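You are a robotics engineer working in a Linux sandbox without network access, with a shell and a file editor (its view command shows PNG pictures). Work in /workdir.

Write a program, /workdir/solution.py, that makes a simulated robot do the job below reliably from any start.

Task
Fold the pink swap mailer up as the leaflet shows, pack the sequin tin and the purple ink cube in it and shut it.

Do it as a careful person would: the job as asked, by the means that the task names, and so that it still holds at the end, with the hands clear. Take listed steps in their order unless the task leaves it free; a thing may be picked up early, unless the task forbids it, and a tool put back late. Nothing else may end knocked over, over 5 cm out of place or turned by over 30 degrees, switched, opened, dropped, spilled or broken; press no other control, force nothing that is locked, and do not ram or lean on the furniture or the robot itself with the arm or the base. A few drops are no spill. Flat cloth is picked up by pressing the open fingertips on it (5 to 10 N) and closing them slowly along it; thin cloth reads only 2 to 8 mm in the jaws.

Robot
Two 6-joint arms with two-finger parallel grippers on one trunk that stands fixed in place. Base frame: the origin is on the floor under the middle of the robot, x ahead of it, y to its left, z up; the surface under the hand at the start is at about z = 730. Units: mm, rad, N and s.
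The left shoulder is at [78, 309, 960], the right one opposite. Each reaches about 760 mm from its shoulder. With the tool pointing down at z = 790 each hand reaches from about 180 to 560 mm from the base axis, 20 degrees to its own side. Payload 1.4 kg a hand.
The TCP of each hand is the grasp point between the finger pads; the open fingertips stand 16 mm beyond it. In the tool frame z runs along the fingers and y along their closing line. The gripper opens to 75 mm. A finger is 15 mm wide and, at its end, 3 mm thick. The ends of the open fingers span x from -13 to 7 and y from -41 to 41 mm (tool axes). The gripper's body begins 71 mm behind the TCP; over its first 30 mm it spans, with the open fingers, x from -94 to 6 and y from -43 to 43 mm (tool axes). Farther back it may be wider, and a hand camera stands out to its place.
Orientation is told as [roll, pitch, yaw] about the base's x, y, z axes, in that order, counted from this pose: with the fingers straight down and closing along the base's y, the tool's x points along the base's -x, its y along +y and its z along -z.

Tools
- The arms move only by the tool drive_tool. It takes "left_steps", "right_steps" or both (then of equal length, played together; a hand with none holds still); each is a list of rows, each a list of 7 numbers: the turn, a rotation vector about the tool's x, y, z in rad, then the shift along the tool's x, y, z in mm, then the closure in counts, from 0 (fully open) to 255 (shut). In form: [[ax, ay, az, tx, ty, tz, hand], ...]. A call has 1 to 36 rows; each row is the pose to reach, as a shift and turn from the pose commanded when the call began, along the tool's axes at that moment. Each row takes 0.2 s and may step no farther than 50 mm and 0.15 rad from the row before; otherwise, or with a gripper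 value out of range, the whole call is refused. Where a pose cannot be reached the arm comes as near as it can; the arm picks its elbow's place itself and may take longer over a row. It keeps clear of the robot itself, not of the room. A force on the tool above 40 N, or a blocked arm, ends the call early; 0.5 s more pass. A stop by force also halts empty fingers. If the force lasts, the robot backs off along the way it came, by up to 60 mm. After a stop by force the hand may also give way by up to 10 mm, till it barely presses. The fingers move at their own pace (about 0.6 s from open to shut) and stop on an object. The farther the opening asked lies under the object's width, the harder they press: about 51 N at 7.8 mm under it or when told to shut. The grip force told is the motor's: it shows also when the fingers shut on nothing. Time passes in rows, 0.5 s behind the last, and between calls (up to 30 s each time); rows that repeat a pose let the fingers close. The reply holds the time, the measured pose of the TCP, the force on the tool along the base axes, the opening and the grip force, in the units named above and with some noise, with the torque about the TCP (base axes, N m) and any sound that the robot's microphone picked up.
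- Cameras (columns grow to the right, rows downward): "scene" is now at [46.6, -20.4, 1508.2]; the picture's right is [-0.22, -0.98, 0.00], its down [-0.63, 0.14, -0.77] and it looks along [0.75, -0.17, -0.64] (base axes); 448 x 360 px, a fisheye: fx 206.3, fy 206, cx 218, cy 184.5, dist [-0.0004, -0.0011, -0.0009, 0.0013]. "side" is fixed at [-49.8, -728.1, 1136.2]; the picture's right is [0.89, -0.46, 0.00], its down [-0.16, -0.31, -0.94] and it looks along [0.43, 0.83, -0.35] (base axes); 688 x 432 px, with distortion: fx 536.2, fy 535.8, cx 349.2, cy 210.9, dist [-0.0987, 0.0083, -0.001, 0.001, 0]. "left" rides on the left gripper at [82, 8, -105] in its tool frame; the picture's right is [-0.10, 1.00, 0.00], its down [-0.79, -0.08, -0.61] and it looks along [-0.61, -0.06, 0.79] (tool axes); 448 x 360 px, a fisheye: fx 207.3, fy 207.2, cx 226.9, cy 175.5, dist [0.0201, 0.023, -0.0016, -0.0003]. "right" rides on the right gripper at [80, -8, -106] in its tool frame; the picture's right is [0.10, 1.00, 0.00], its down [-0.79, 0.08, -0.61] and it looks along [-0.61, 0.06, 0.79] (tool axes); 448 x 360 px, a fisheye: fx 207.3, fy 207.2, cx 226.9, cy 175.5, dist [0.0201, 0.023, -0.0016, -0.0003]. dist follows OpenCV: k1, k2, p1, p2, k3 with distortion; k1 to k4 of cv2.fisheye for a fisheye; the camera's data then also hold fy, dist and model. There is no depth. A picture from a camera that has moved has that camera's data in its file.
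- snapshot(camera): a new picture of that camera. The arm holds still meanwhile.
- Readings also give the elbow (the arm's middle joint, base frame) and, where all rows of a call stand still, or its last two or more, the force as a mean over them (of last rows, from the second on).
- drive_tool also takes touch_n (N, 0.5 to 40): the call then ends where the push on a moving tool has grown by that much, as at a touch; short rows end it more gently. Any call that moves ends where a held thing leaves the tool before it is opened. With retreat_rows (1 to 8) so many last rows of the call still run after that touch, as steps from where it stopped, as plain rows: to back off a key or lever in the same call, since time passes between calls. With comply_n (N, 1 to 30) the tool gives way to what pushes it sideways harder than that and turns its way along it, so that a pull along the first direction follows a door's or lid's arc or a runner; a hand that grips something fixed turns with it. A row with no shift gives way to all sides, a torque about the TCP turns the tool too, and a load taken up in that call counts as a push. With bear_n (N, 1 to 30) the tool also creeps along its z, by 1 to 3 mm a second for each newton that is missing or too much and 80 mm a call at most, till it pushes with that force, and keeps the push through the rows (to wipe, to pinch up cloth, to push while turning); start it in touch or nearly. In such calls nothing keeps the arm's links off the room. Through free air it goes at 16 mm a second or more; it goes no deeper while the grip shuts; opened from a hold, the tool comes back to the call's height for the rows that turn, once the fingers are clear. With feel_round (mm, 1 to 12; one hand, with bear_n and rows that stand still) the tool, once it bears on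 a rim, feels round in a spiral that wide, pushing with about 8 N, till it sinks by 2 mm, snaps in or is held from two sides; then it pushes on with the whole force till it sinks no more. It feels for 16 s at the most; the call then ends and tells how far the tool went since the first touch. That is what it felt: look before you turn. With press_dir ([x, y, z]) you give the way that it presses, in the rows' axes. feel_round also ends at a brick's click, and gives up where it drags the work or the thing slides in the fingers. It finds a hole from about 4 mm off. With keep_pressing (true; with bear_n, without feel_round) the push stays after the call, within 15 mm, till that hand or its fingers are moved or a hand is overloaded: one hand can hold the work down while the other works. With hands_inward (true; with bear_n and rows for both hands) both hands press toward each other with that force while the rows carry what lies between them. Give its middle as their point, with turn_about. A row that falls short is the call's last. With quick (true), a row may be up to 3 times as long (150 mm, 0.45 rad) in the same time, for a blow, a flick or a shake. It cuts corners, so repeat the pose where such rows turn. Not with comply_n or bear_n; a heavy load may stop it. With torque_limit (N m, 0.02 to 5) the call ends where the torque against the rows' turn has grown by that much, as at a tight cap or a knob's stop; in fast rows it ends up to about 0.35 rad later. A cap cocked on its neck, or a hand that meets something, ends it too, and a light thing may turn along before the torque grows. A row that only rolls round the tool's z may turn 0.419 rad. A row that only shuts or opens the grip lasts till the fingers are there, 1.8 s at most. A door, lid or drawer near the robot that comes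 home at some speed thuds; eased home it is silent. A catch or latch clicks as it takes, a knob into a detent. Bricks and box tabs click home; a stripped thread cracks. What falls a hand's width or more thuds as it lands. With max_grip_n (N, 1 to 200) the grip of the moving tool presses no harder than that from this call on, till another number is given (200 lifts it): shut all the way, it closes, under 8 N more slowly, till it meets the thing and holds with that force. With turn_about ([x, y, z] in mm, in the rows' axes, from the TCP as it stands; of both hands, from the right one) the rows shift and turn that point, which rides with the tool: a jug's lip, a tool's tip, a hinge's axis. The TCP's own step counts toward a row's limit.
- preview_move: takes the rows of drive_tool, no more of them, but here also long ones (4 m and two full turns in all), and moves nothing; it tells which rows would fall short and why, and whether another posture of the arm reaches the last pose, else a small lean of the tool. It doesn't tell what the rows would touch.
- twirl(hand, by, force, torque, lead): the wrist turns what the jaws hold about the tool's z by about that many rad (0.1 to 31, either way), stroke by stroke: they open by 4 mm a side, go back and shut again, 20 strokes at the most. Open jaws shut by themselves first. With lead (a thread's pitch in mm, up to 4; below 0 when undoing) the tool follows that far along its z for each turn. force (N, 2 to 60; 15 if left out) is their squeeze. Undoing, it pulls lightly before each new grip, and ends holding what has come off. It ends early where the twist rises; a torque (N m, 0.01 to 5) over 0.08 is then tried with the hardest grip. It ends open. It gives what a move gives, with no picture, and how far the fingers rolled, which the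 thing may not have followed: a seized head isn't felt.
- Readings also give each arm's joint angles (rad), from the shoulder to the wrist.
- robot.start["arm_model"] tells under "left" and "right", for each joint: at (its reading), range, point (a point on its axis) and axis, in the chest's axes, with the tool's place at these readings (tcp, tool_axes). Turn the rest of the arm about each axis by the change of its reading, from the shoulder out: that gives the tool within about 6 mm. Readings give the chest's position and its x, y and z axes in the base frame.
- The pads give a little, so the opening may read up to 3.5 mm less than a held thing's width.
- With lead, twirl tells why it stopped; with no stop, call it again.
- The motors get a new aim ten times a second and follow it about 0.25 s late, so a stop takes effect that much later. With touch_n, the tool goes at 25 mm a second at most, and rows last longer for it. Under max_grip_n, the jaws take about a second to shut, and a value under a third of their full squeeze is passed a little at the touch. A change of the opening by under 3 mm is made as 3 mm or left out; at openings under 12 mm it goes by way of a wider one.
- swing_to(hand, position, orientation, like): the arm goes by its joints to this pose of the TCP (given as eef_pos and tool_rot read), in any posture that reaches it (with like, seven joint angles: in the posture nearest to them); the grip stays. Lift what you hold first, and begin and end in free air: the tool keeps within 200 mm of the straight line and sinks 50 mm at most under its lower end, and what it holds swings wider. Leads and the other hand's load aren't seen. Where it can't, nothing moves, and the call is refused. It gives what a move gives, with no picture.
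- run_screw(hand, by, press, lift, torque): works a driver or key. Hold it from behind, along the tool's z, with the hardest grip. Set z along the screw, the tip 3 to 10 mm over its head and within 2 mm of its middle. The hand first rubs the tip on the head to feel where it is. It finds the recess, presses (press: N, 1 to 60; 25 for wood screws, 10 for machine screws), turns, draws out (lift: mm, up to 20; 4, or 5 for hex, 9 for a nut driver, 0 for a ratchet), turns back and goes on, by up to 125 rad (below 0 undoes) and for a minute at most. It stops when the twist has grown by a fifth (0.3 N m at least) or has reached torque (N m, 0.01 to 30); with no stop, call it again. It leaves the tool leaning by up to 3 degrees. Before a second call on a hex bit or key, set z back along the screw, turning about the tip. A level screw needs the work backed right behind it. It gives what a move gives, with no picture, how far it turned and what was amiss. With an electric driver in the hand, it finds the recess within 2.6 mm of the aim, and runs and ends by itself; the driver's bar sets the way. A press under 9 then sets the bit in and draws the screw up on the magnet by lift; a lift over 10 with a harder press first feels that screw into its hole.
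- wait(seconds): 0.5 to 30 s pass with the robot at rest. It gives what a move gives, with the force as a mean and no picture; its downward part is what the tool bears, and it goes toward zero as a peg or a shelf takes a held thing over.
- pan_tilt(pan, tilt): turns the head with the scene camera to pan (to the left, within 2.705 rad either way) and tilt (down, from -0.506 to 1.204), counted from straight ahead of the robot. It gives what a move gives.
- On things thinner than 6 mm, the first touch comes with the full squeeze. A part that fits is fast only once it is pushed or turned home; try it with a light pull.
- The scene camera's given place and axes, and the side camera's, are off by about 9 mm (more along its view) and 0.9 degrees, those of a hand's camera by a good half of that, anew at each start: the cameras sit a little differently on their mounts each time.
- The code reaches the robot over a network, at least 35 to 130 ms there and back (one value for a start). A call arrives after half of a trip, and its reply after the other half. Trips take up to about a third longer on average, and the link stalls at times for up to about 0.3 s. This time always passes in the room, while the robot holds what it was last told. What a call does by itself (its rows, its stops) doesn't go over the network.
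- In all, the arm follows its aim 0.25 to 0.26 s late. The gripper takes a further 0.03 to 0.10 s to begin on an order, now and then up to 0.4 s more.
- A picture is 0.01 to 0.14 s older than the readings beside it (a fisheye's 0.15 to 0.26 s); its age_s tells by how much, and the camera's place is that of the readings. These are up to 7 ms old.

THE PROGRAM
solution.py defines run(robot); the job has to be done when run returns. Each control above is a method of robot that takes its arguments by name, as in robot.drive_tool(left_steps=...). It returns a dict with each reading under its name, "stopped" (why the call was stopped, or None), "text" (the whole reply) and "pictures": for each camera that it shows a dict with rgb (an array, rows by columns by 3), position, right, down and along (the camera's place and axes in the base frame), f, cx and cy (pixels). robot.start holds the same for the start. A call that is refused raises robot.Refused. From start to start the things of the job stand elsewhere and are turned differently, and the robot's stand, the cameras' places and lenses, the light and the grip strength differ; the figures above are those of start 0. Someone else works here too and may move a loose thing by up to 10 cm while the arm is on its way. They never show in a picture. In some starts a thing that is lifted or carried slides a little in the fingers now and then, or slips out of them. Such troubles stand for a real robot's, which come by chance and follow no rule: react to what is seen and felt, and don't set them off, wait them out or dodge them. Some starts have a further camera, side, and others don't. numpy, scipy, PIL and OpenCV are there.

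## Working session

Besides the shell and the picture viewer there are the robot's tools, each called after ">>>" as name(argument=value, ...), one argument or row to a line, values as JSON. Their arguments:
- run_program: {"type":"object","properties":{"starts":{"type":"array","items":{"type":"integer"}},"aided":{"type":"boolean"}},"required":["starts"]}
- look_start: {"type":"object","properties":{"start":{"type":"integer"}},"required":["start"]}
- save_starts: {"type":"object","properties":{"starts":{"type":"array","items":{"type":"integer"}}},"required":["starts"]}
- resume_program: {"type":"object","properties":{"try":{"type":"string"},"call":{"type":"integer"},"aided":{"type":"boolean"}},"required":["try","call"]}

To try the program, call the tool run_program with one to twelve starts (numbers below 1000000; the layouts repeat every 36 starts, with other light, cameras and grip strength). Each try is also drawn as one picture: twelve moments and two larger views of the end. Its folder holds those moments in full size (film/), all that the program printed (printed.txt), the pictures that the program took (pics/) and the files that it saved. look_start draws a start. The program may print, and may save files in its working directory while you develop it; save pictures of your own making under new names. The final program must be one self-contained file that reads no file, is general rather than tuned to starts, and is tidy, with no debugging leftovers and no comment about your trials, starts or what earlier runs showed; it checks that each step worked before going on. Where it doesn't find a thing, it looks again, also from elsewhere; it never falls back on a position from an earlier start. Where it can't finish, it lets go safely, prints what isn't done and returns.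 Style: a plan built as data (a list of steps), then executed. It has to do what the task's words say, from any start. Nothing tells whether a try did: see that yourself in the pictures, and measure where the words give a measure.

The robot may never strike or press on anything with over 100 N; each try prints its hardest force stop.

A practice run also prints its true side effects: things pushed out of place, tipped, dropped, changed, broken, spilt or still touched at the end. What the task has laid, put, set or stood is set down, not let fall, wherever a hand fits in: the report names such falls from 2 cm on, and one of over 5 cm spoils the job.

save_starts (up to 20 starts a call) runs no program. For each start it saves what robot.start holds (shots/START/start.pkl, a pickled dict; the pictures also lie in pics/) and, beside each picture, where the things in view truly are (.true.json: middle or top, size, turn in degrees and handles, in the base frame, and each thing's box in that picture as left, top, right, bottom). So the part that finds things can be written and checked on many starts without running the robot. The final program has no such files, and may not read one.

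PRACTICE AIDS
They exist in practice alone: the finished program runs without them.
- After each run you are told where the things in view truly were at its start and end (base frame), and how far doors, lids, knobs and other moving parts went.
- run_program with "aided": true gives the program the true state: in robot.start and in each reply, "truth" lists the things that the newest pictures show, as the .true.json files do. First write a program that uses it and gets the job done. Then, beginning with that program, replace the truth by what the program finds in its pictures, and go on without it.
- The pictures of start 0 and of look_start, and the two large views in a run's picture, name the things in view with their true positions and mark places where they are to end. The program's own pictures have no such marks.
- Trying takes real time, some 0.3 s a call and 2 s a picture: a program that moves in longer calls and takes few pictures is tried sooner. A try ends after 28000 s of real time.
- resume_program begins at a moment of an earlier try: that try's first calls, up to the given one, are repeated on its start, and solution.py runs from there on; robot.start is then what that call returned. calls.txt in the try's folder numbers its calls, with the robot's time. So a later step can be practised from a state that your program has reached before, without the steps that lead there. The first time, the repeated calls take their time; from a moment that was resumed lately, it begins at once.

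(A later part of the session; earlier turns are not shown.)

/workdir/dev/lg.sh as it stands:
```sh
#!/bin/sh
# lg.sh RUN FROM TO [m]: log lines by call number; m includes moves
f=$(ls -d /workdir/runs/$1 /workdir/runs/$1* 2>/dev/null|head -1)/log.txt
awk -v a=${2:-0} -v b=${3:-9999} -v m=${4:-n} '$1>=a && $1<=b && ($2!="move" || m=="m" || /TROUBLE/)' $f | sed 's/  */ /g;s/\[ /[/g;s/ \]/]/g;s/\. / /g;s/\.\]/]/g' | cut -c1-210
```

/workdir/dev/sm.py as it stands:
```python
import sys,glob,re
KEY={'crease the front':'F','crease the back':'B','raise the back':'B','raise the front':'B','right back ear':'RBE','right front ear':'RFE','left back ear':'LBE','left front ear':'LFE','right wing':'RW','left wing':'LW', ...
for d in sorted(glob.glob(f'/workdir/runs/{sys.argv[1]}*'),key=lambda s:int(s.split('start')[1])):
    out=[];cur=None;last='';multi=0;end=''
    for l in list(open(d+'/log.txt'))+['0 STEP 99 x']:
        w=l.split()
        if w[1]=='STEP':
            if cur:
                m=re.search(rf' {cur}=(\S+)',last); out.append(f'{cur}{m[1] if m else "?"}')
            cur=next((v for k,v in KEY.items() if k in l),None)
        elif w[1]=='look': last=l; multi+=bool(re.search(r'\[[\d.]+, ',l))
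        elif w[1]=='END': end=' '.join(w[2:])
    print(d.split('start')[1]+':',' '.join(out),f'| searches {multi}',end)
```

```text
truly, parts that move: pink swap mailer right front ear turns from 90 (shut) to 0 (open) degrees: -0 at the start, -0 to 155.8 on the way, 89.4 at the end; pink swap mailer tuck flap turns from 90 (shut) to 0 (open) degrees: -0 at the start, -9.6 to 122.2 on the way, 88.5 at the end; pink swap mailer lid turns from 90 (shut) to 0 (open) degrees: -0 at the start, -38.4 to 91 on the way, 90.9 at the end; pink swap mailer right outer wall turns from 90 (shut) to 0 (open) degrees: -0 at the start, -0 to 90.5 on the way, 89.4 at the end; pink swap mailer right lid wing turns from 90 (shut) to 0 (open) degrees: 0 at the start, 0 to 167.5 on the way, 98 at the end; pink swap mailer right wall top turns from 90 (shut) to 0 (open) degrees: -0 at the start, -0 to 102.6 on the way, 88.2 at the end; pink swap mailer front wall turns from 90 (shut) to 0 (open) degrees: 0 at the start, 0 to 90.9 on the way, 89.1 at the end; pink swap mailer right inner wall turns from 90 (shut) to 0 (open) degrees: -0 at the start, -0 to 104 on the way, 90.9 at the end

start 5: the program ran to its end; ended at 894 s after 465 calls; force stops 0; side effects: none; picture: runs/083_start5/film.png
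truly, at the start (base frame, mm): pink swap mailer middle [443.0, -74.0, 731.0], turned 110.0 degrees; sequin tin middle [592.0, -319.0, 739.0], turned -104.0 degrees; pink swap mailer inside top [439.0, -76.0, 732.0], turned 110.0 degrees; purple ink cube middle [372.0, 326.0, 739.0], turned 123.0 degrees; pink swap mailer right inner wall middle [388.0, 73.0, 731.0], turned to 0.0 degrees (shut 90.0, open 0.0); pink swap mailer right wall top middle [397.0, 49.0, 731.0], turned to 0.0 degrees (shut 90.0, open 0.0); pink swap mailer right outer wall middle [406.0, 24.0, 731.0], turned to -0.0 degrees (shut 90.0, open 0.0); pink swap mailer right front ear middle [477.0, 46.0, 731.0], turned to -0.0 degrees (shut 90.0, open 0.0); pink swap mailer right back ear middle [339.0, -6.0, 731.0], turned to 0.0 degrees (shut 90.0, open 0.0); pink swap mailer right lid wing middle [270.0, -43.0, 731.0], turned to 0.0 degrees (shut 90.0, open 0.0); pink swap mailer front wall middle [513.0, -48.0, 731.0], turned to 0.0 degrees (shut 90.0, open 0.0); pink swap mailer back wall middle [373.0, -100.0, 731.0], turned to -0.0 degrees (shut 90.0, open 0.0); pink swap mailer lid middle [304.0, -126.0, 731.0], turned to -0.0 degrees (shut 90.0, open 0.0); pink swap mailer tuck flap middle [237.0, -151.0, 731.0], turned to -0.0 degrees (shut 90.0, open 0.0); pink swap mailer left lid wing middle [333.0, -211.0, 731.0], turned to 0.0 degrees (shut 90.0, open 0.0); pink swap mailer left outer wall middle [480.0, -172.0, 731.0], turned to -0.0 degrees (shut 90.0, open 0.0)
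truly, at the end (base frame, mm): pink swap mailer middle [417.0, 7.0, 731.0], turned -93.0 degrees; sequin tin middle [404.0, -19.0, 741.0], turned -102.0 degrees; pink swap mailer inside top [421.0, 7.0, 732.0], turned -93.0 degrees; purple ink cube middle [412.0, 31.0, 741.0], turned 88.0 degrees; pink swap mailer right wall top middle [413.0, -72.0, 779.0], turned to 88.4 degrees (shut 90.0, open 0.0); pink swap mailer right back ear middle [442.0, -73.0, 753.0], turned to 89.4 degrees (shut 90.0, open 0.0); pink swap mailer front wall middle [366.0, 9.0, 755.0], turned to 89.1 degrees (shut 90.0, open 0.0); pink swap mailer right lid wing middle [412.0, -63.0, 759.0], turned to 96.7 degrees (shut 90.0, open 0.0); pink swap mailer tuck flap middle [368.0, 9.0, 754.0], turned to 88.6 degrees (shut 90.0, open 0.0); pink swap mailer right inner wall middle [413.0, -69.0, 756.0], turned to 90.7 degrees (shut 90.0, open 0.0); pink swap mailer right outer wall middle [413.0, -74.0, 755.0], turned to 89.4 degrees (shut 90.0, open 0.0); pink swap mailer left front ear middle [391.0, 87.0, 754.0], turned to 89.4 degrees (shut 90.0, open 0.0); pink swap mailer lid middle [417.0, 7.0, 777.0], turned to 90.9 degrees (shut 90.0, open 0.0); pink swap mailer left wall top middle [421.0, 86.0, 779.0], turned to 88.8 degrees (shut 90.0, open 0.0); pink swap mailer back wall middle [467.0, 5.0, 755.0], turned to 91.4 degrees (shut 90.0, open 0.0); pink swap mailer left lid wing middle [419.0, 78.0, 759.0], turned to 95.3 degrees (shut 90.0, open 0.0)
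truly, parts that move: pink swap mailer right inner wall turns from 90 (shut) to 0 (open) degrees: 0 at the start, 0 to 103.3 on the way, 90.7 at the end; pink swap mailer right wall top turns from 90 (shut) to 0 (open) degrees: 0 at the start, 0 to 102.8 on the way, 88.4 at the end; pink swap mailer right outer wall turns from 90 (shut) to 0 (open) degrees: -0 at the start, -0 to 90.5 on the way, 89.4 at the end; pink swap mailer right front ear turns from 90 (shut) to 0 (open) degrees: -0 at the start, -0 to 153.6 on the way, 89.4 at the end; pink swap mailer right back ear turns from 90 (shut) to 0 (open) degrees: 0 at the start, -57.5 to 147.1 on the way, 89.4 at the end; pink swap mailer right lid wing turns from 90 (shut) to 0 (open) degrees: 0 at the start, 0 to 165.6 on the way, 96.7 at the end; pink swap mailer front wall turns from 90 (shut) to 0 (open) degrees: 0 at the start, 0 to 91.4 on the way, 89.1 at the end; pink swap mailer back wall turns from 90 (shut) to 0 (open) degrees: -0 at the start, -0.1 to 157.3 on the way, 91.4 at the end

start 10: the program ran to its end; ended at 938 s after 488 calls; force stops 0; side effects: none; picture: runs/083_start10/film.png
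truly, at the start (base frame, mm): pink swap mailer middle [479.0, 41.0, 731.0], turned -123.0 degrees; sequin tin middle [473.0, -222.0, 739.0], turned 29.0 degrees; pink swap mailer inside top [483.0, 39.0, 732.0], turned -123.0 degrees; purple ink cube middle [463.0, 285.0, 739.0], turned 143.0 degrees; teal pennant middle [382.0, 635.0, 738.0], turned -90.0 degrees; purple pennant middle [452.0, 610.0, 738.0], turned -90.0 degrees; yellow pennant middle [452.0, 685.0, 738.0], turned -90.0 degrees; pink pennant middle [382.0, 735.0, 738.0], turned -90.0 degrees; letter r sticker middle [522.0, 635.0, 738.0], turned -90.0 degrees; beige release board middle [487.0, 682.0, 732.0], turned -90.0 degrees
truly, at the end (base frame, mm): pink swap mailer middle [426.0, 4.0, 731.0], turned -90.0 degrees; sequin tin middle [415.0, -23.0, 741.0], turned 10.0 degrees; pink swap mailer inside top [430.0, 4.0, 732.0], turned -90.0 degrees; purple ink cube middle [422.0, 28.0, 741.0], turned -179.0 degrees; pink swap mailer right wall top middle [425.0, -75.0, 779.0], turned to 88.3 degrees (shut 90.0, open 0.0); pink swap mailer right back ear middle [454.0, -75.0, 753.0], turned to 89.4 degrees (shut 90.0, open 0.0); pink swap mailer front wall middle [374.0, 4.0, 755.0], turned to 89.0 degrees (shut 90.0, open 0.0); pink swap mailer right lid wing middle [424.0, -67.0, 759.0], turned to 95.8 degrees (shut 90.0, open 0.0); pink swap mailer tuck flap middle [376.0, 4.0, 754.0], turned to 88.6 degrees (shut 90.0, open 0.0); pink swap mailer right inner wall middle [425.0, -72.0, 756.0], turned to 90.9 degrees (shut 90.0, open 0.0); pink swap mailer right outer wall middle [425.0, -77.0, 755.0], turned to 89.4 degrees (shut 90.0, open 0.0); pink swap mailer left front ear middle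 [397.0, 83.0, 754.0], turned to 89.4 degrees (shut 90.0, open 0.0); pink swap mailer lid middle [426.0, 4.0, 777.0], turned to 90.9 degrees (shut 90.0, open 0.0); pink swap mailer left wall top middle [426.0, 83.0, 779.0], turned to 90.3 degrees (shut 90.0, open 0.0); pink swap mailer left lid wing middle [425.0, 75.0, 759.0], turned to 96.6 degrees (shut 90.0, open 0.0); pink swap mailer back wall middle [476.0, 4.0, 755.0], turned to 91.5 degrees (shut 90.0, open 0.0)
truly, parts that move: pink swap mailer right inner wall turns from 90 (shut) to 0 (open) degrees: -0 at the start, -0.3 to 108.5 on the way, 90.9 at the end; pink swap mailer right wall top turns from 90 (shut) to 0 (open) degrees: -0 at the start, -0.4 to 102.6 on the way, 88.3 at the end; pink swap mailer right back ear turns from 90 (shut) to 0 (open) degrees: 0 at the start, -43.1 to 146.5 on the way, 89.4 at the end; pink swap mailer right outer wall turns from 90 (shut) to 0 (open) degrees: -0 at the start, -0 to 90.5 on the way, 89.4 at the end; pink swap mailer right lid wing turns from 90 (shut) to 0 (open) degrees: 0 at the start, 0 to 163.9 on the way, 95.8 at the end; pink swap mailer left front ear turns from 90 (shut) to 0 (open) degrees: -0 at the start, -0 to 153.9 on the way, 89.4 at the end; pink swap mailer front wall turns from 90 (shut) to 0 (open) degrees: 0 at the start, 0 to 91.4 on the way, 89 at the end; pink swap mailer left inner wall turns from 90 (shut) to 0 (open) degrees: -0 at the start, -0 to 101.1 on the way, 88.9 at the end

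start 11: the program ran to its end; ended at 900 s after 472 calls; force stops 0; side effects: none; picture: runs/083_start11/film.png
truly, at the start (base frame, mm): pink swap mailer middle [296.0, -14.0, 731.0], turned -94.0 degrees; sequin tin middle [311.0, -447.0, 739.0], turned -111.0 degrees; pink swap mailer inside top [300.0, -15.0, 732.0], turned -94.0 degrees; purple ink cube middle [434.0, 153.0, 739.0], turned -171.0 degrees; purple pennant middle [352.0, 460.0, 738.0], turned -90.0 degrees; letter r sticker middle [422.0, 485.0, 738.0], turned -90.0 degrees; yellow pennant middle [352.0, 535.0, 738.0], turned -90.0 degrees; beige release board middle [387.0, 532.0, 732.0], turned -90.0 degrees; teal pennant middle [282.0, 485.0, 738.0], turned -90.0 degrees; letter t sticker middle [492.0, 460.0, 738.0], turned -90.0 degrees; letter c sticker middle [422.0, 585.0, 738.0], turned -90.0 degrees; letter u sticker middle [492.0, 535.0, 738.0], turned -90.0 degrees; pink pennant middle [282.0, 585.0, 738.0], turned -90.0 degrees; pink swap mailer right inner wall middle [285.0, -171.0, 731.0], turned to -0.0 degrees (shut 90.0, open 0.0); pink swap mailer right wall top middle [287.0, -145.0, 731.0], turned to -0.0 degrees (shut 90.0, open 0.0); pink swap mailer right back ear middle [362.0, -119.0, 731.0], turned to 0.0 degrees (shut 90.0, open 0.0)
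truly, at the end (base frame, mm): pink swap mailer middle [426.0, 12.0, 731.0], turned -94.0 degrees; sequin tin middle [416.0, -14.0, 741.0], turned -67.0 degrees; pink swap mailer inside top [430.0, 12.0, 732.0], turned -94.0 degrees; purple ink cube middle [424.0, 37.0, 741.0], turned 177.0 degrees; pink swap mailer right wall top middle [420.0, -66.0, 779.0], turned to 87.9 degrees (shut 90.0, open 0.0); pink swap mailer right back ear middle [449.0, -68.0, 753.0], turned to 89.4 degrees (shut 90.0, open 0.0); pink swap mailer front wall middle [375.0, 16.0, 755.0], turned to 89.1 degrees (shut 90.0, open 0.0); pink swap mailer right lid wing middle [419.0, -57.0, 760.0], turned to 98.1 degrees (shut 90.0, open 0.0); pink swap mailer tuck flap middle [377.0, 16.0, 754.0], turned to 88.6 degrees (shut 90.0, open 0.0); pink swap mailer right inner wall middle [420.0, -63.0, 756.0], turned to 91.2 degrees (shut 90.0, open 0.0); pink swap mailer right outer wall middle [420.0, -68.0, 755.0], turned to 89.4 degrees (shut 90.0, open 0.0); pink swap mailer left front ear middle [403.0, 93.0, 754.0], turned to 89.4 degrees (shut 90.0, open 0.0); pink swap mailer lid middle [426.0, 12.0, 777.0], turned to 90.9 degrees (shut 90.0, open 0.0); pink swap mailer left wall top middle [432.0, 91.0, 779.0], turned to 88.0 degrees (shut 90.0, open 0.0); pink swap mailer back wall middle [476.0, 9.0, 755.0], turned to 91.4 degrees (shut 90.0, open 0.0); pink swap mailer left lid wing middle [430.0, 83.0, 759.0], turned to 95.9 degrees (shut 90.0, open 0.0)
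truly, parts that move: pink swap mailer right inner wall turns from 90 (shut) to 0 (open) degrees: -0 at the start, -0.2 to 106.8 on the way, 91.2 at the end; pink swap mailer right wall top turns from 90 (shut) to 0 (open) degrees: -0 at the start, -0.1 to 102.9 on the way, 87.9 at the end; pink swap mailer right back ear turns from 90 (shut) to 0 (open) degrees: 0 at the start, -58.3 to 146.9 on the way, 89.4 at the end; pink swap mailer right outer wall turns from 90 (shut) to 0 (open) degrees: -0 at the start, -0 to 90.5 on the way, 89.4 at the end; pink swap mailer left inner wall turns from 90 (shut) to 0 (open) degrees: -0 at the start, -0 to 108.2 on the way, 91.2 at the end; pink swap mailer back wall turns from 90 (shut) to 0 (open) degrees: -0 at the start, -0.1 to 157.5 on the way, 91.4 at the end; pink swap mailer front wall turns from 90 (shut) to 0 (open) degrees: 0 at the start, 0 to 90.8 on the way, 89.1 at the end; pink swap mailer right front ear turns from 90 (shut) to 0 (open) degrees: -0 at the start, -0 to 155 on the way, 89.4 at the end

start 12: the program ran to its end; ended at 991 s after 507 calls; force stops 1, the hardest at 40 N; side effects: none; picture: runs/083_start12/film.png
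truly, at the start (base frame, mm): pink swap mailer middle [358.0, 24.0, 731.0], turned 166.0 degrees; sequin tin middle [263.0, -312.0, 739.0], turned -10.0 degrees; pink swap mailer inside top [357.0, 20.0, 732.0], turned 166.0 degrees; purple ink cube middle [332.0, 199.0, 739.0], turned 107.0 degrees; pink swap mailer right front ear middle [278.0, 120.0, 731.0], turned to -0.0 degrees (shut 90.0, open 0.0); pink swap mailer lid middle [322.0, -120.0, 731.0], turned to -0.0 degrees (shut 90.0, open 0.0); pink swap mailer front wall middle [375.0, 97.0, 731.0], turned to 0.0 degrees (shut 90.0, open 0.0); pink swap mailer tuck flap middle [305.0, -189.0, 731.0], turned to -0.0 degrees (shut 90.0, open 0.0); pink swap mailer right lid wing middle [234.0, -101.0, 731.0], turned to 0.0 degrees (shut 90.0, open 0.0); pink swap mailer right outer wall middle [256.0, 49.0, 731.0], turned to -0.0 degrees (shut 90.0, open 0.0); pink swap mailer back wall middle [340.0, -49.0, 731.0], turned to -0.0 degrees (shut 90.0, open 0.0); pink swap mailer right wall top middle [230.0, 56.0, 731.0], turned to -0.0 degrees (shut 90.0, open 0.0); pink swap mailer left lid wing middle [409.0, -144.0, 731.0], turned to 0.0 degrees (shut 90.0, open 0.0); pink swap mailer right inner wall middle [205.0, 62.0, 731.0], turned to -0.0 degrees (shut 90.0, open 0.0); pink swap mailer right back ear middle [243.0, -23.0, 731.0], turned to 0.0 degrees (shut 90.0, open 0.0); pink swap mailer left back ear middle [437.0, -71.0, 731.0], turned to 0.0 degrees (shut 90.0, open 0.0)
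truly, at the end (base frame, mm): pink swap mailer middle [426.0, 8.0, 731.0], turned -95.0 degrees; sequin tin middle [419.0, -20.0, 741.0], turned 59.0 degrees; pink swap mailer inside top [430.0, 7.0, 732.0], turned -95.0 degrees; purple ink cube middle [426.0, 32.0, 741.0], turned 175.0 degrees; pink swap mailer right wall top middle [420.0, -71.0, 779.0], turned to 88.9 degrees (shut 90.0, open 0.0); pink swap mailer right back ear middle [448.0, -73.0, 753.0], turned to 89.4 degrees (shut 90.0, open 0.0); pink swap mailer front wall middle [375.0, 12.0, 755.0], turned to 89.1 degrees (shut 90.0, open 0.0); pink swap mailer tuck flap middle [377.0, 12.0, 754.0], turned to 88.5 degrees (shut 90.0, open 0.0); pink swap mailer right lid wing middle [419.0, -63.0, 759.0], turned to 95.8 degrees (shut 90.0, open 0.0); pink swap mailer right inner wall middle [420.0, -68.0, 756.0], turned to 90.2 degrees (shut 90.0, open 0.0); pink swap mailer right outer wall middle [419.0, -73.0, 755.0], turned to 89.4 degrees (shut 90.0, open 0.0); pink swap mailer left front ear middle [403.0, 88.0, 754.0], turned to 89.4 degrees (shut 90.0, open 0.0); pink swap mailer lid middle [426.0, 8.0, 777.0], turned to 90.9 degrees (shut 90.0, open 0.0); pink swap mailer left wall top middle [433.0, 86.0, 779.0], turned to 89.4 degrees (shut 90.0, open 0.0); pink swap mailer left lid wing middle [431.0, 78.0, 760.0], turned to 97.3 degrees (shut 90.0, open 0.0); pink swap mailer back wall middle [476.0, 3.0, 755.0], turned to 91.4 degrees (shut 90.0, open 0.0)
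truly, parts that move: pink swap mailer right front ear turns from 90 (shut) to 0 (open) degrees: -0 at the start, -0 to 158 on the way, 89.4 at the end; pink swap mailer lid turns from 90 (shut) to 0 (open) degrees: -0 at the start, -28.3 to 91 on the way, 90.9 at the end; pink swap mailer front wall turns from 90 (shut) to 0 (open) degrees: 0 at the start, 0 to 90.7 on the way, 89.1 at the end; pink swap mailer tuck flap turns from 90 (shut) to 0 (open) degrees: -0 at the start, -13.6 to 121.2 on the way, 88.5 at the end; pink swap mailer right lid wing turns from 90 (shut) to 0 (open) degrees: 0 at the start, 0 to 163.7 on the way, 95.8 at the end; pink swap mailer right outer wall turns from 90 (shut) to 0 (open) degrees: -0 at the start, -0 to 90.5 on the way, 89.4 at the end; pink swap mailer back wall turns from 90 (shut) to 0 (open) degrees: -0 at the start, -0.9 to 157.4 on the way, 91.4 at the end; pink swap mailer right wall top turns from 90 (shut) to 0 (open) degrees: -0 at the start, -0 to 101.8 on the way, 88.9 at the end
160 crease the front wall: stopped in row 4 (right hand): the force on the tool passed its limit at 40 N (the readings are from after the stop); the commanded pose is now the measured one

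start 13: the program ran to its end; ended at 979 s after 484 calls; force stops 0; side effects: none; picture: runs/083_start13/film.png
truly, at the start (base frame, mm): pink swap mailer middle [463.0, 81.0, 731.0], turned -170.0 degrees; sequin tin middle [418.0, -357.0, 739.0], turned -76.0 degrees; pink swap mailer inside top [464.0, 77.0, 732.0], turned -170.0 degrees; purple ink cube middle [461.0, 333.0, 739.0], turned -72.0 degrees; pink swap mailer right lid wing middle [402.0, -84.0, 731.0], turned to 0.0 degrees (shut 90.0, open 0.0); pink swap mailer right back ear middle [378.0, -9.0, 731.0], turned to 0.0 degrees (shut 90.0, open 0.0); pink swap mailer right inner wall middle [309.0, 53.0, 731.0], turned to -0.0 degrees (shut 90.0, open 0.0); pink swap mailer right wall top middle [334.0, 57.0, 731.0], turned to -0.0 degrees (shut 90.0, open 0.0); pink swap mailer right outer wall middle [360.0, 62.0, 731.0], turned to -0.0 degrees (shut 90.0, open 0.0); pink swap mailer lid middle [490.0, -66.0, 731.0], turned to -0.0 degrees (shut 90.0, open 0.0); pink swap mailer tuck flap middle [502.0, -135.0, 731.0], turned to -0.0 degrees (shut 90.0, open 0.0); pink swap mailer back wall middle [477.0, 7.0, 731.0], turned to -0.0 degrees (shut 90.0, open 0.0); teal pennant middle [332.0, 485.0, 738.0], turned -90.0 degrees; pink pennant middle [332.0, 585.0, 738.0], turned -90.0 degrees; pink swap mailer right front ear middle [351.0, 135.0, 731.0], turned to -0.0 degrees (shut 90.0, open 0.0); purple pennant middle [402.0, 460.0, 738.0], turned -90.0 degrees
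truly, at the end (base frame, mm): pink swap mailer middle [431.0, 0.0, 731.0], turned -97.0 degrees; sequin tin middle [418.0, -25.0, 741.0], turned -70.0 degrees; pink swap mailer inside top [435.0, 0.0, 732.0], turned -97.0 degrees; purple ink cube middle [429.0, 24.0, 741.0], turned -97.0 degrees; pink swap mailer right wall top middle [422.0, -78.0, 779.0], turned to 89.1 degrees (shut 90.0, open 0.0); pink swap mailer right back ear middle [451.0, -81.0, 753.0], turned to 89.4 degrees (shut 90.0, open 0.0); pink swap mailer front wall middle [380.0, 6.0, 755.0], turned to 89.1 degrees (shut 90.0, open 0.0); pink swap mailer tuck flap middle [382.0, 6.0, 754.0], turned to 88.5 degrees (shut 90.0, open 0.0); pink swap mailer right lid wing middle [422.0, -70.0, 759.0], turned to 95.9 degrees (shut 90.0, open 0.0); pink swap mailer right inner wall middle [422.0, -75.0, 756.0], turned to 90.1 degrees (shut 90.0, open 0.0); pink swap mailer right outer wall middle [422.0, -80.0, 755.0], turned to 89.4 degrees (shut 90.0, open 0.0); pink swap mailer left front ear middle [411.0, 82.0, 754.0], turned to 89.4 degrees (shut 90.0, open 0.0); pink swap mailer lid middle [431.0, 0.0, 777.0], turned to 91.0 degrees (shut 90.0, open 0.0); pink swap mailer left wall top middle [441.0, 78.0, 779.0], turned to 89.3 degrees (shut 90.0, open 0.0); pink swap mailer left lid wing middle [438.0, 71.0, 759.0], turned to 95.6 degrees (shut 90.0, open 0.0); pink swap mailer back wall middle [481.0, -6.0, 755.0], turned to 91.4 degrees (shut 90.0, open 0.0)
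truly, parts that move: pink swap mailer right lid wing turns from 90 (shut) to 0 (open) degrees: 0 at the start, -0.1 to 163.8 on the way, 95.9 at the end; pink swap mailer right back ear turns from 90 (shut) to 0 (open) degrees: 0 at the start, -57.8 to 146.5 on the way, 89.4 at the end; pink swap mailer right inner wall turns from 90 (shut) to 0 (open) degrees: -0 at the start, -0.6 to 108.2 on the way, 90.1 at the end; pink swap mailer right wall top turns from 90 (shut) to 0 (open) degrees: -0 at the start, -0.7 to 102.9 on the way, 89.1 at the end; pink swap mailer right outer wall turns from 90 (shut) to 0 (open) degrees: -0 at the start, -0 to 90.5 on the way, 89.4 at the end; pink swap mailer lid turns from 90 (shut) to 0 (open) degrees: -0 at the start, -31.6 to 91 on the way, 91 at the end; pink swap mailer tuck flap turns from 90 (shut) to 0 (open) degrees: -0 at the start, -10.6 to 119.6 on the way, 88.5 at the end; pink swap mailer back wall turns from 90 (shut) to 0 (open) degrees: -0 at the start, -0.1 to 158.8 on the way, 91.4 at the end
177 raise the back wall: it did not come out as it should

start 14: the program ran to its end; ended at 882 s after 454 calls; force stops 0; side effects: none; picture: runs/083_start14/film.png
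truly, at the start (base frame, mm): pink swap mailer middle [483.0, -137.0, 731.0], turned 16.0 degrees; sequin tin middle [368.0, -401.0, 739.0], turned 159.0 degrees; pink swap mailer inside top [482.0, -133.0, 732.0], turned 16.0 degrees; purple ink cube middle [448.0, 166.0, 739.0], turned 169.0 degrees; teal pennant middle [382.0, 485.0, 738.0], turned -90.0 degrees; pink swap mailer left inner wall middle [333.0, -181.0, 731.0], turned to -0.0 degrees (shut 90.0, open 0.0); pink swap mailer left wall top middle [357.0, -173.0, 731.0], turned to -0.0 degrees (shut 90.0, open 0.0); pink swap mailer left front ear middle [408.0, -235.0, 731.0], turned to -0.0 degrees (shut 90.0, open 0.0); pink swap mailer left outer wall middle [383.0, -166.0, 731.0], turned to -0.0 degrees (shut 90.0, open 0.0); purple pennant middle [452.0, 460.0, 738.0], turned -90.0 degrees; pink pennant middle [382.0, 585.0, 738.0], turned -90.0 degrees; yellow pennant middle [452.0, 535.0, 738.0], turned -90.0 degrees; pink swap mailer left back ear middle [367.0, -94.0, 731.0], turned to 0.0 degrees (shut 90.0, open 0.0); beige release board middle [487.0, 532.0, 732.0], turned -90.0 degrees; letter r sticker middle [522.0, 485.0, 738.0], turned -90.0 degrees; pink swap mailer front wall middle [504.0, -208.0, 731.0], turned to 0.0 degrees (shut 90.0, open 0.0)
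truly, at the end (base frame, mm): pink swap mailer middle [419.0, 5.0, 731.0], turned -92.0 degrees; sequin tin middle [413.0, -21.0, 741.0], turned -177.0 degrees; pink swap mailer inside top [423.0, 5.0, 732.0], turned -92.0 degrees; pink swap mailer right wall top middle [416.0, -74.0, 779.0], turned to 88.7 degrees (shut 90.0, open 0.0); pink swap mailer right back ear middle [444.0, -75.0, 753.0], turned to 89.4 degrees (shut 90.0, open 0.0); pink swap mailer front wall middle [368.0, 7.0, 755.0], turned to 89.1 degrees (shut 90.0, open 0.0); pink swap mailer tuck flap middle [370.0, 7.0, 754.0], turned to 88.6 degrees (shut 90.0, open 0.0); pink swap mailer right lid wing middle [415.0, -65.0, 759.0], turned to 96.6 degrees (shut 90.0, open 0.0); pink swap mailer right inner wall middle [416.0, -71.0, 756.0], turned to 90.4 degrees (shut 90.0, open 0.0); pink swap mailer right outer wall middle [416.0, -76.0, 755.0], turned to 89.4 degrees (shut 90.0, open 0.0); pink swap mailer lid middle [419.0, 5.0, 777.0], turned to 90.9 degrees (shut 90.0, open 0.0); pink swap mailer left front ear middle [393.0, 85.0, 754.0], turned to 89.4 degrees (shut 90.0, open 0.0); pink swap mailer left wall top middle [422.0, 84.0, 779.0], turned to 88.1 degrees (shut 90.0, open 0.0); pink swap mailer back wall middle [469.0, 3.0, 755.0], turned to 91.4 degrees (shut 90.0, open 0.0); pink swap mailer left lid wing middle [420.0, 76.0, 759.0], turned to 94.9 degrees (shut 90.0, open 0.0); pink swap mailer right front ear middle [386.0, -72.0, 754.0], turned to 89.4 degrees (shut 90.0, open 0.0)
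truly, parts that move: pink swap mailer left inner wall turns from 90 (shut) to 0 (open) degrees: -0 at the start, -0 to 108.1 on the way, 91 at the end; pink swap mailer left wall top turns from 90 (shut) to 0 (open) degrees: -0 at the start, -0 to 103.3 on the way, 88.1 at the end; pink swap mailer left front ear turns from 90 (shut) to 0 (open) degrees: -0 at the start, -0 to 157.5 on the way, 89.4 at the end; pink swap mailer left outer wall turns from 90 (shut) to 0 (open) degrees: -0 at the start, -0 to 90.5 on the way, 89.4 at the end; pink swap mailer left back ear turns from 90 (shut) to 0 (open) degrees: 0 at the start, -62.2 to 145.5 on the way, 89.4 at the end; pink swap mailer front wall turns from 90 (shut) to 0 (open) degrees: 0 at the start, 0 to 90.8 on the way, 89.1 at the end; pink swap mailer left lid wing turns from 90 (shut) to 0 (open) degrees: 0 at the start, 0 to 162.2 on the way, 94.9 at the end; pink swap mailer back wall turns from 90 (shut) to 0 (open) degrees: -0 at the start, -0.1 to 158 on the way, 91.4 at the end

start 20: the program ran to its end; ended at 918 s after 492 calls; force stops 0; side effects: none; picture: runs/083_start20/film.png
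truly, at the start (base frame, mm): pink swap mailer middle [384.0, -64.0, 731.0], turned 5.0 degrees; sequin tin middle [437.0, -279.0, 739.0], turned -120.0 degrees; pink swap mailer inside top [384.0, -60.0, 732.0], turned 5.0 degrees; purple ink cube middle [452.0, 303.0, 739.0], turned 77.0 degrees; pink swap mailer left lid wing middle [282.0, 79.0, 731.0], turned to 0.0 degrees (shut 90.0, open 0.0); pink swap mailer lid middle [372.0, 84.0, 731.0], turned to -0.0 degrees (shut 90.0, open 0.0); pink swap mailer tuck flap middle [367.0, 155.0, 731.0], turned to -0.0 degrees (shut 90.0, open 0.0); pink swap mailer left front ear middle [290.0, -145.0, 731.0], turned to -0.0 degrees (shut 90.0, open 0.0); pink swap mailer front wall middle [390.0, -138.0, 731.0], turned to 0.0 degrees (shut 90.0, open 0.0); pink swap mailer back wall middle [378.0, 11.0, 731.0], turned to -0.0 degrees (shut 90.0, open 0.0); pink swap mailer left back ear middle [278.0, 1.0, 731.0], turned to 0.0 degrees (shut 90.0, open 0.0); pink swap mailer right lid wing middle [462.0, 93.0, 731.0], turned to 0.0 degrees (shut 90.0, open 0.0); pink swap mailer left outer wall middle [279.0, -72.0, 731.0], turned to -0.0 degrees (shut 90.0, open 0.0); pink swap mailer left wall top middle [253.0, -74.0, 731.0], turned to -0.0 degrees (shut 90.0, open 0.0); pink swap mailer left inner wall middle [227.0, -76.0, 731.0], turned to -0.0 degrees (shut 90.0, open 0.0); pink swap mailer right front ear middle [490.0, -129.0, 731.0], turned to -0.0 degrees (shut 90.0, open 0.0)
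truly, at the end (base frame, mm): pink swap mailer middle [430.0, -2.0, 731.0], turned -95.0 degrees; sequin tin middle [418.0, -30.0, 741.0], turned -129.0 degrees; pink swap mailer inside top [434.0, -2.0, 732.0], turned -95.0 degrees; purple ink cube middle [427.0, 21.0, 741.0], turned 85.0 degrees; pink swap mailer right wall top middle [423.0, -81.0, 779.0], turned to 88.7 degrees (shut 90.0, open 0.0); pink swap mailer right back ear middle [452.0, -83.0, 753.0], turned to 89.4 degrees (shut 90.0, open 0.0); pink swap mailer front wall middle [378.0, 2.0, 755.0], turned to 89.0 degrees (shut 90.0, open 0.0); pink swap mailer tuck flap middle [380.0, 2.0, 754.0], turned to 88.6 degrees (shut 90.0, open 0.0); pink swap mailer right lid wing middle [423.0, -72.0, 760.0], turned to 97.4 degrees (shut 90.0, open 0.0); pink swap mailer right inner wall middle [423.0, -78.0, 756.0], turned to 90.4 degrees (shut 90.0, open 0.0); pink swap mailer right outer wall middle [423.0, -83.0, 755.0], turned to 89.4 degrees (shut 90.0, open 0.0); pink swap mailer lid middle [430.0, -2.0, 777.0], turned to 90.9 degrees (shut 90.0, open 0.0); pink swap mailer left front ear middle [407.0, 79.0, 754.0], turned to 89.4 degrees (shut 90.0, open 0.0); pink swap mailer left wall top middle [436.0, 76.0, 779.0], turned to 87.9 degrees (shut 90.0, open 0.0); pink swap mailer back wall middle [480.0, -6.0, 755.0], turned to 91.5 degrees (shut 90.0, open 0.0); pink swap mailer left lid wing middle [434.0, 68.0, 760.0], turned to 97.0 degrees (shut 90.0, open 0.0)
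truly, parts that move: pink swap mailer left lid wing turns from 90 (shut) to 0 (open) degrees: 0 at the start, 0 to 166 on the way, 97 at the end; pink swap mailer lid turns from 90 (shut) to 0 (open) degrees: -0 at the start, -31.8 to 90.9 on the way, 90.9 at the end; pink swap mailer tuck flap turns from 90 (shut) to 0 (open) degrees: -0 at the start, -10.6 to 119 on the way, 88.6 at the end; pink swap mailer left front ear turns from 90 (shut) to 0 (open) degrees: -0 at the start, -0 to 155.7 on the way, 89.4 at the end; pink swap mailer front wall turns from 90 (shut) to 0 (open) degrees: 0 at the start, 0 to 90.9 on the way, 89 at the end; pink swap mailer back wall turns from 90 (shut) to 0 (open) degrees: -0 at the start, -0.1 to 157.3 on the way, 91.5 at the end; pink swap mailer left back ear turns from 90 (shut) to 0 (open) degrees: 0 at the start, -59.5 to 148.7 on the way, 89.4 at the end; pink swap mailer right lid wing turns from 90 (shut) to 0 (open) degrees: 0 at the start, 0 to 166.5 on the way, 97.4 at the end

start 27: the program ran to its end; ended at 959 s after 485 calls; force stops 0; side effects: none; picture: runs/083_start27/film.png
truly, at the start (base frame, mm): pink swap mailer middle [518.0, -6.0, 731.0], turned 136.0 degrees; sequin tin middle [459.0, -359.0, 739.0], turned -91.0 degrees; pink swap mailer inside top [515.0, -9.0, 732.0], turned 136.0 degrees; purple ink cube middle [519.0, 186.0, 739.0], turned -39.0 degrees; teal pennant middle [482.0, 485.0, 738.0], turned -90.0 degrees; pink pennant middle [482.0, 585.0, 738.0], turned -90.0 degrees; purple pennant middle [552.0, 460.0, 738.0], turned -90.0 degrees; yellow pennant middle [552.0, 535.0, 738.0], turned -90.0 degrees; beige release board middle [587.0, 532.0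, 732.0], turned -90.0 degrees; letter r sticker middle [622.0, 485.0, 738.0], turned -90.0 degrees; pink swap mailer tuck flap middle [364.0, -163.0, 731.0], turned to -0.0 degrees (shut 90.0, open 0.0); pink swap mailer right inner wall middle [406.0, 104.0, 731.0], turned to 0.0 degrees (shut 90.0, open 0.0); letter c sticker middle [622.0, 585.0, 738.0], turned -90.0 degrees
truly, at the end (base frame, mm): pink swap mailer middle [432.0, 3.0, 731.0], turned -91.0 degrees; sequin tin middle [425.0, -23.0, 741.0], turned -84.0 degrees; pink swap mailer inside top [436.0, 2.0, 732.0], turned -91.0 degrees; purple ink cube middle [431.0, 27.0, 741.0], turned 1.0 degrees; pink swap mailer right wall top middle [431.0, -76.0, 779.0], turned to 88.1 degrees (shut 90.0, open 0.0); pink swap mailer right back ear middle [459.0, -77.0, 753.0], turned to 89.4 degrees (shut 90.0, open 0.0); pink swap mailer right lid wing middle [430.0, -68.0, 759.0], turned to 95.9 degrees (shut 90.0, open 0.0); pink swap mailer front wall middle [381.0, 3.0, 755.0], turned to 89.0 degrees (shut 90.0, open 0.0); pink swap mailer tuck flap middle [383.0, 3.0, 754.0], turned to 88.6 degrees (shut 90.0, open 0.0); pink swap mailer right inner wall middle [431.0, -73.0, 756.0], turned to 91.0 degrees (shut 90.0, open 0.0); pink swap mailer right outer wall middle [431.0, -79.0, 755.0], turned to 89.4 degrees (shut 90.0, open 0.0); pink swap mailer lid middle [432.0, 3.0, 777.0], turned to 90.9 degrees (shut 90.0, open 0.0); pink swap mailer left front ear middle [404.0, 82.0, 754.0], turned to 89.4 degrees (shut 90.0, open 0.0); pink swap mailer left wall top middle [433.0, 81.0, 779.0], turned to 88.3 degrees (shut 90.0, open 0.0); pink swap mailer back wall middle [482.0, 2.0, 755.0], turned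 to 91.5 degrees (shut 90.0, open 0.0); pink swap mailer left lid wing middle [432.0, 73.0, 759.0], turned to 95.8 degrees (shut 90.0, open 0.0)
truly, parts that move: pink swap mailer tuck flap turns from 90 (shut) to 0 (open) degrees: -0 at the start, -8.8 to 119.6 on the way, 88.6 at the end; pink swap mailer right inner wall turns from 90 (shut) to 0 (open) degrees: 0 at the start, -0.9 to 107.4 on the way, 91 at the end; pink swap mailer left lid wing turns from 90 (shut) to 0 (open) degrees: 0 at the start, 0 to 163.8 on the way, 95.8 at the end; pink swap mailer lid turns from 90 (shut) to 0 (open) degrees: -0 at the start, -34.9 to 90.9 on the way, 90.9 at the end; pink swap mailer right lid wing turns from 90 (shut) to 0 (open) degrees: 0 at the start, 0 to 164 on the way, 95.9 at the end; pink swap mailer left back ear turns from 90 (shut) to 0 (open) degrees: 0 at the start, -63.5 to 144.3 on the way, 89.4 at the end; pink swap mailer back wall turns from 90 (shut) to 0 (open) degrees: -0 at the start, -0.1 to 158.4 on the way, 91.5 at the end; pink swap mailer right wall top turns from 90 (shut) to 0 (open) degrees: 0 at the start, -1 to 102.7 on the way, 88.1 at the end
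178 raise the back wall: it did not come out as it should

start 34: the program ran to its end; ended at 942 s after 473 calls; force stops 0; side effects: none; picture: runs/083_start34/film.png
truly, at the start (base frame, mm): pink swap mailer middle [487.0, -36.0, 731.0], turned -65.0 degrees; sequin tin middle [611.0, -303.0, 739.0], turned 61.0 degrees; pink swap mailer inside top [491.0, -34.0, 732.0], turned -65.0 degrees; purple ink cube middle [337.0, 223.0, 739.0], turned 175.0 degrees; pink swap mailer left front ear middle [379.0, 25.0, 731.0], turned to -0.0 degrees (shut 90.0, open 0.0); pink swap mailer left inner wall middle [422.0, 107.0, 731.0], turned to -0.0 degrees (shut 90.0, open 0.0); pink swap mailer left wall top middle [432.0, 84.0, 731.0], turned to -0.0 degrees (shut 90.0, open 0.0); pink swap mailer left outer wall middle [443.0, 60.0, 731.0], turned to -0.0 degrees (shut 90.0, open 0.0); pink swap mailer front wall middle [419.0, -67.0, 731.0], turned to 0.0 degrees (shut 90.0, open 0.0); pink swap mailer left back ear middle [512.0, 86.0, 731.0], turned to 0.0 degrees (shut 90.0, open 0.0); pink swap mailer right front ear middle [463.0, -157.0, 731.0], turned to -0.0 degrees (shut 90.0, open 0.0); pink swap mailer right outer wall middle [531.0, -131.0, 731.0], turned to -0.0 degrees (shut 90.0, open 0.0); pink swap mailer back wall middle [555.0, -4.0, 731.0], turned to -0.0 degrees (shut 90.0, open 0.0); pink swap mailer left lid wing middle [587.0, 109.0, 731.0], turned to 0.0 degrees (shut 90.0, open 0.0); pink swap mailer right wall top middle [542.0, -155.0, 731.0], turned to -0.0 degrees (shut 90.0, open 0.0); pink swap mailer right inner wall middle [553.0, -178.0, 731.0], turned to -0.0 degrees (shut 90.0, open 0.0)
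truly, at the end (base frame, mm): pink swap mailer middle [428.0, 6.0, 731.0], turned -93.0 degrees; sequin tin middle [418.0, -18.0, 741.0], turned 59.0 degrees; pink swap mailer inside top [432.0, 6.0, 732.0], turned -93.0 degrees; purple ink cube middle [425.0, 31.0, 741.0], turned 87.0 degrees; pink swap mailer right wall top middle [424.0, -73.0, 779.0], turned to 88.5 degrees (shut 90.0, open 0.0); pink swap mailer right back ear middle [452.0, -74.0, 753.0], turned to 89.4 degrees (shut 90.0, open 0.0); pink swap mailer right lid wing middle [423.0, -65.0, 759.0], turned to 94.7 degrees (shut 90.0, open 0.0); pink swap mailer front wall middle [376.0, 9.0, 755.0], turned to 89.0 degrees (shut 90.0, open 0.0); pink swap mailer tuck flap middle [378.0, 8.0, 754.0], turned to 88.6 degrees (shut 90.0, open 0.0); pink swap mailer right inner wall middle [424.0, -70.0, 756.0], turned to 90.6 degrees (shut 90.0, open 0.0); pink swap mailer right outer wall middle [424.0, -75.0, 755.0], turned to 89.4 degrees (shut 90.0, open 0.0); pink swap mailer lid middle [427.0, 6.0, 777.0], turned to 90.9 degrees (shut 90.0, open 0.0); pink swap mailer left front ear middle [402.0, 86.0, 754.0], turned to 89.4 degrees (shut 90.0, open 0.0); pink swap mailer left wall top middle [432.0, 85.0, 779.0], turned to 89.4 degrees (shut 90.0, open 0.0); pink swap mailer back wall middle [478.0, 4.0, 755.0], turned to 91.5 degrees (shut 90.0, open 0.0); pink swap mailer left lid wing middle [430.0, 77.0, 759.0], turned to 94.7 degrees (shut 90.0, open 0.0)
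truly, parts that move: pink swap mailer left front ear turns from 90 (shut) to 0 (open) degrees: -0 at the start, -0 to 154.9 on the way, 89.4 at the end; pink swap mailer left inner wall turns from 90 (shut) to 0 (open) degrees: -0 at the start, -0 to 108.4 on the way, 89.7 at the end; pink swap mailer left wall top turns from 90 (shut) to 0 (open) degrees: -0 at the start, -0 to 103.3 on the way, 89.4 at the end; pink swap mailer left outer wall turns from 90 (shut) to 0 (open) degrees: -0 at the start, -0 to 90.5 on the way, 89.4 at the end; pink swap mailer front wall turns from 90 (shut) to 0 (open) degrees: 0 at the start, 0 to 90.9 on the way, 89 at the end; pink swap mailer left back ear turns from 90 (shut) to 0 (open) degrees: 0 at the start, -57.3 to 146.3 on the way, 89.4 at the end; pink swap mailer right front ear turns from 90 (shut) to 0 (open) degrees: -0 at the start, -0 to 153.5 on the way, 89.4 at the end; pink swap mailer right outer wall turns from 90 (shut) to 0 (open) degrees: -0 at the start, -0 to 90.4 on the way, 89.4 at the end
```

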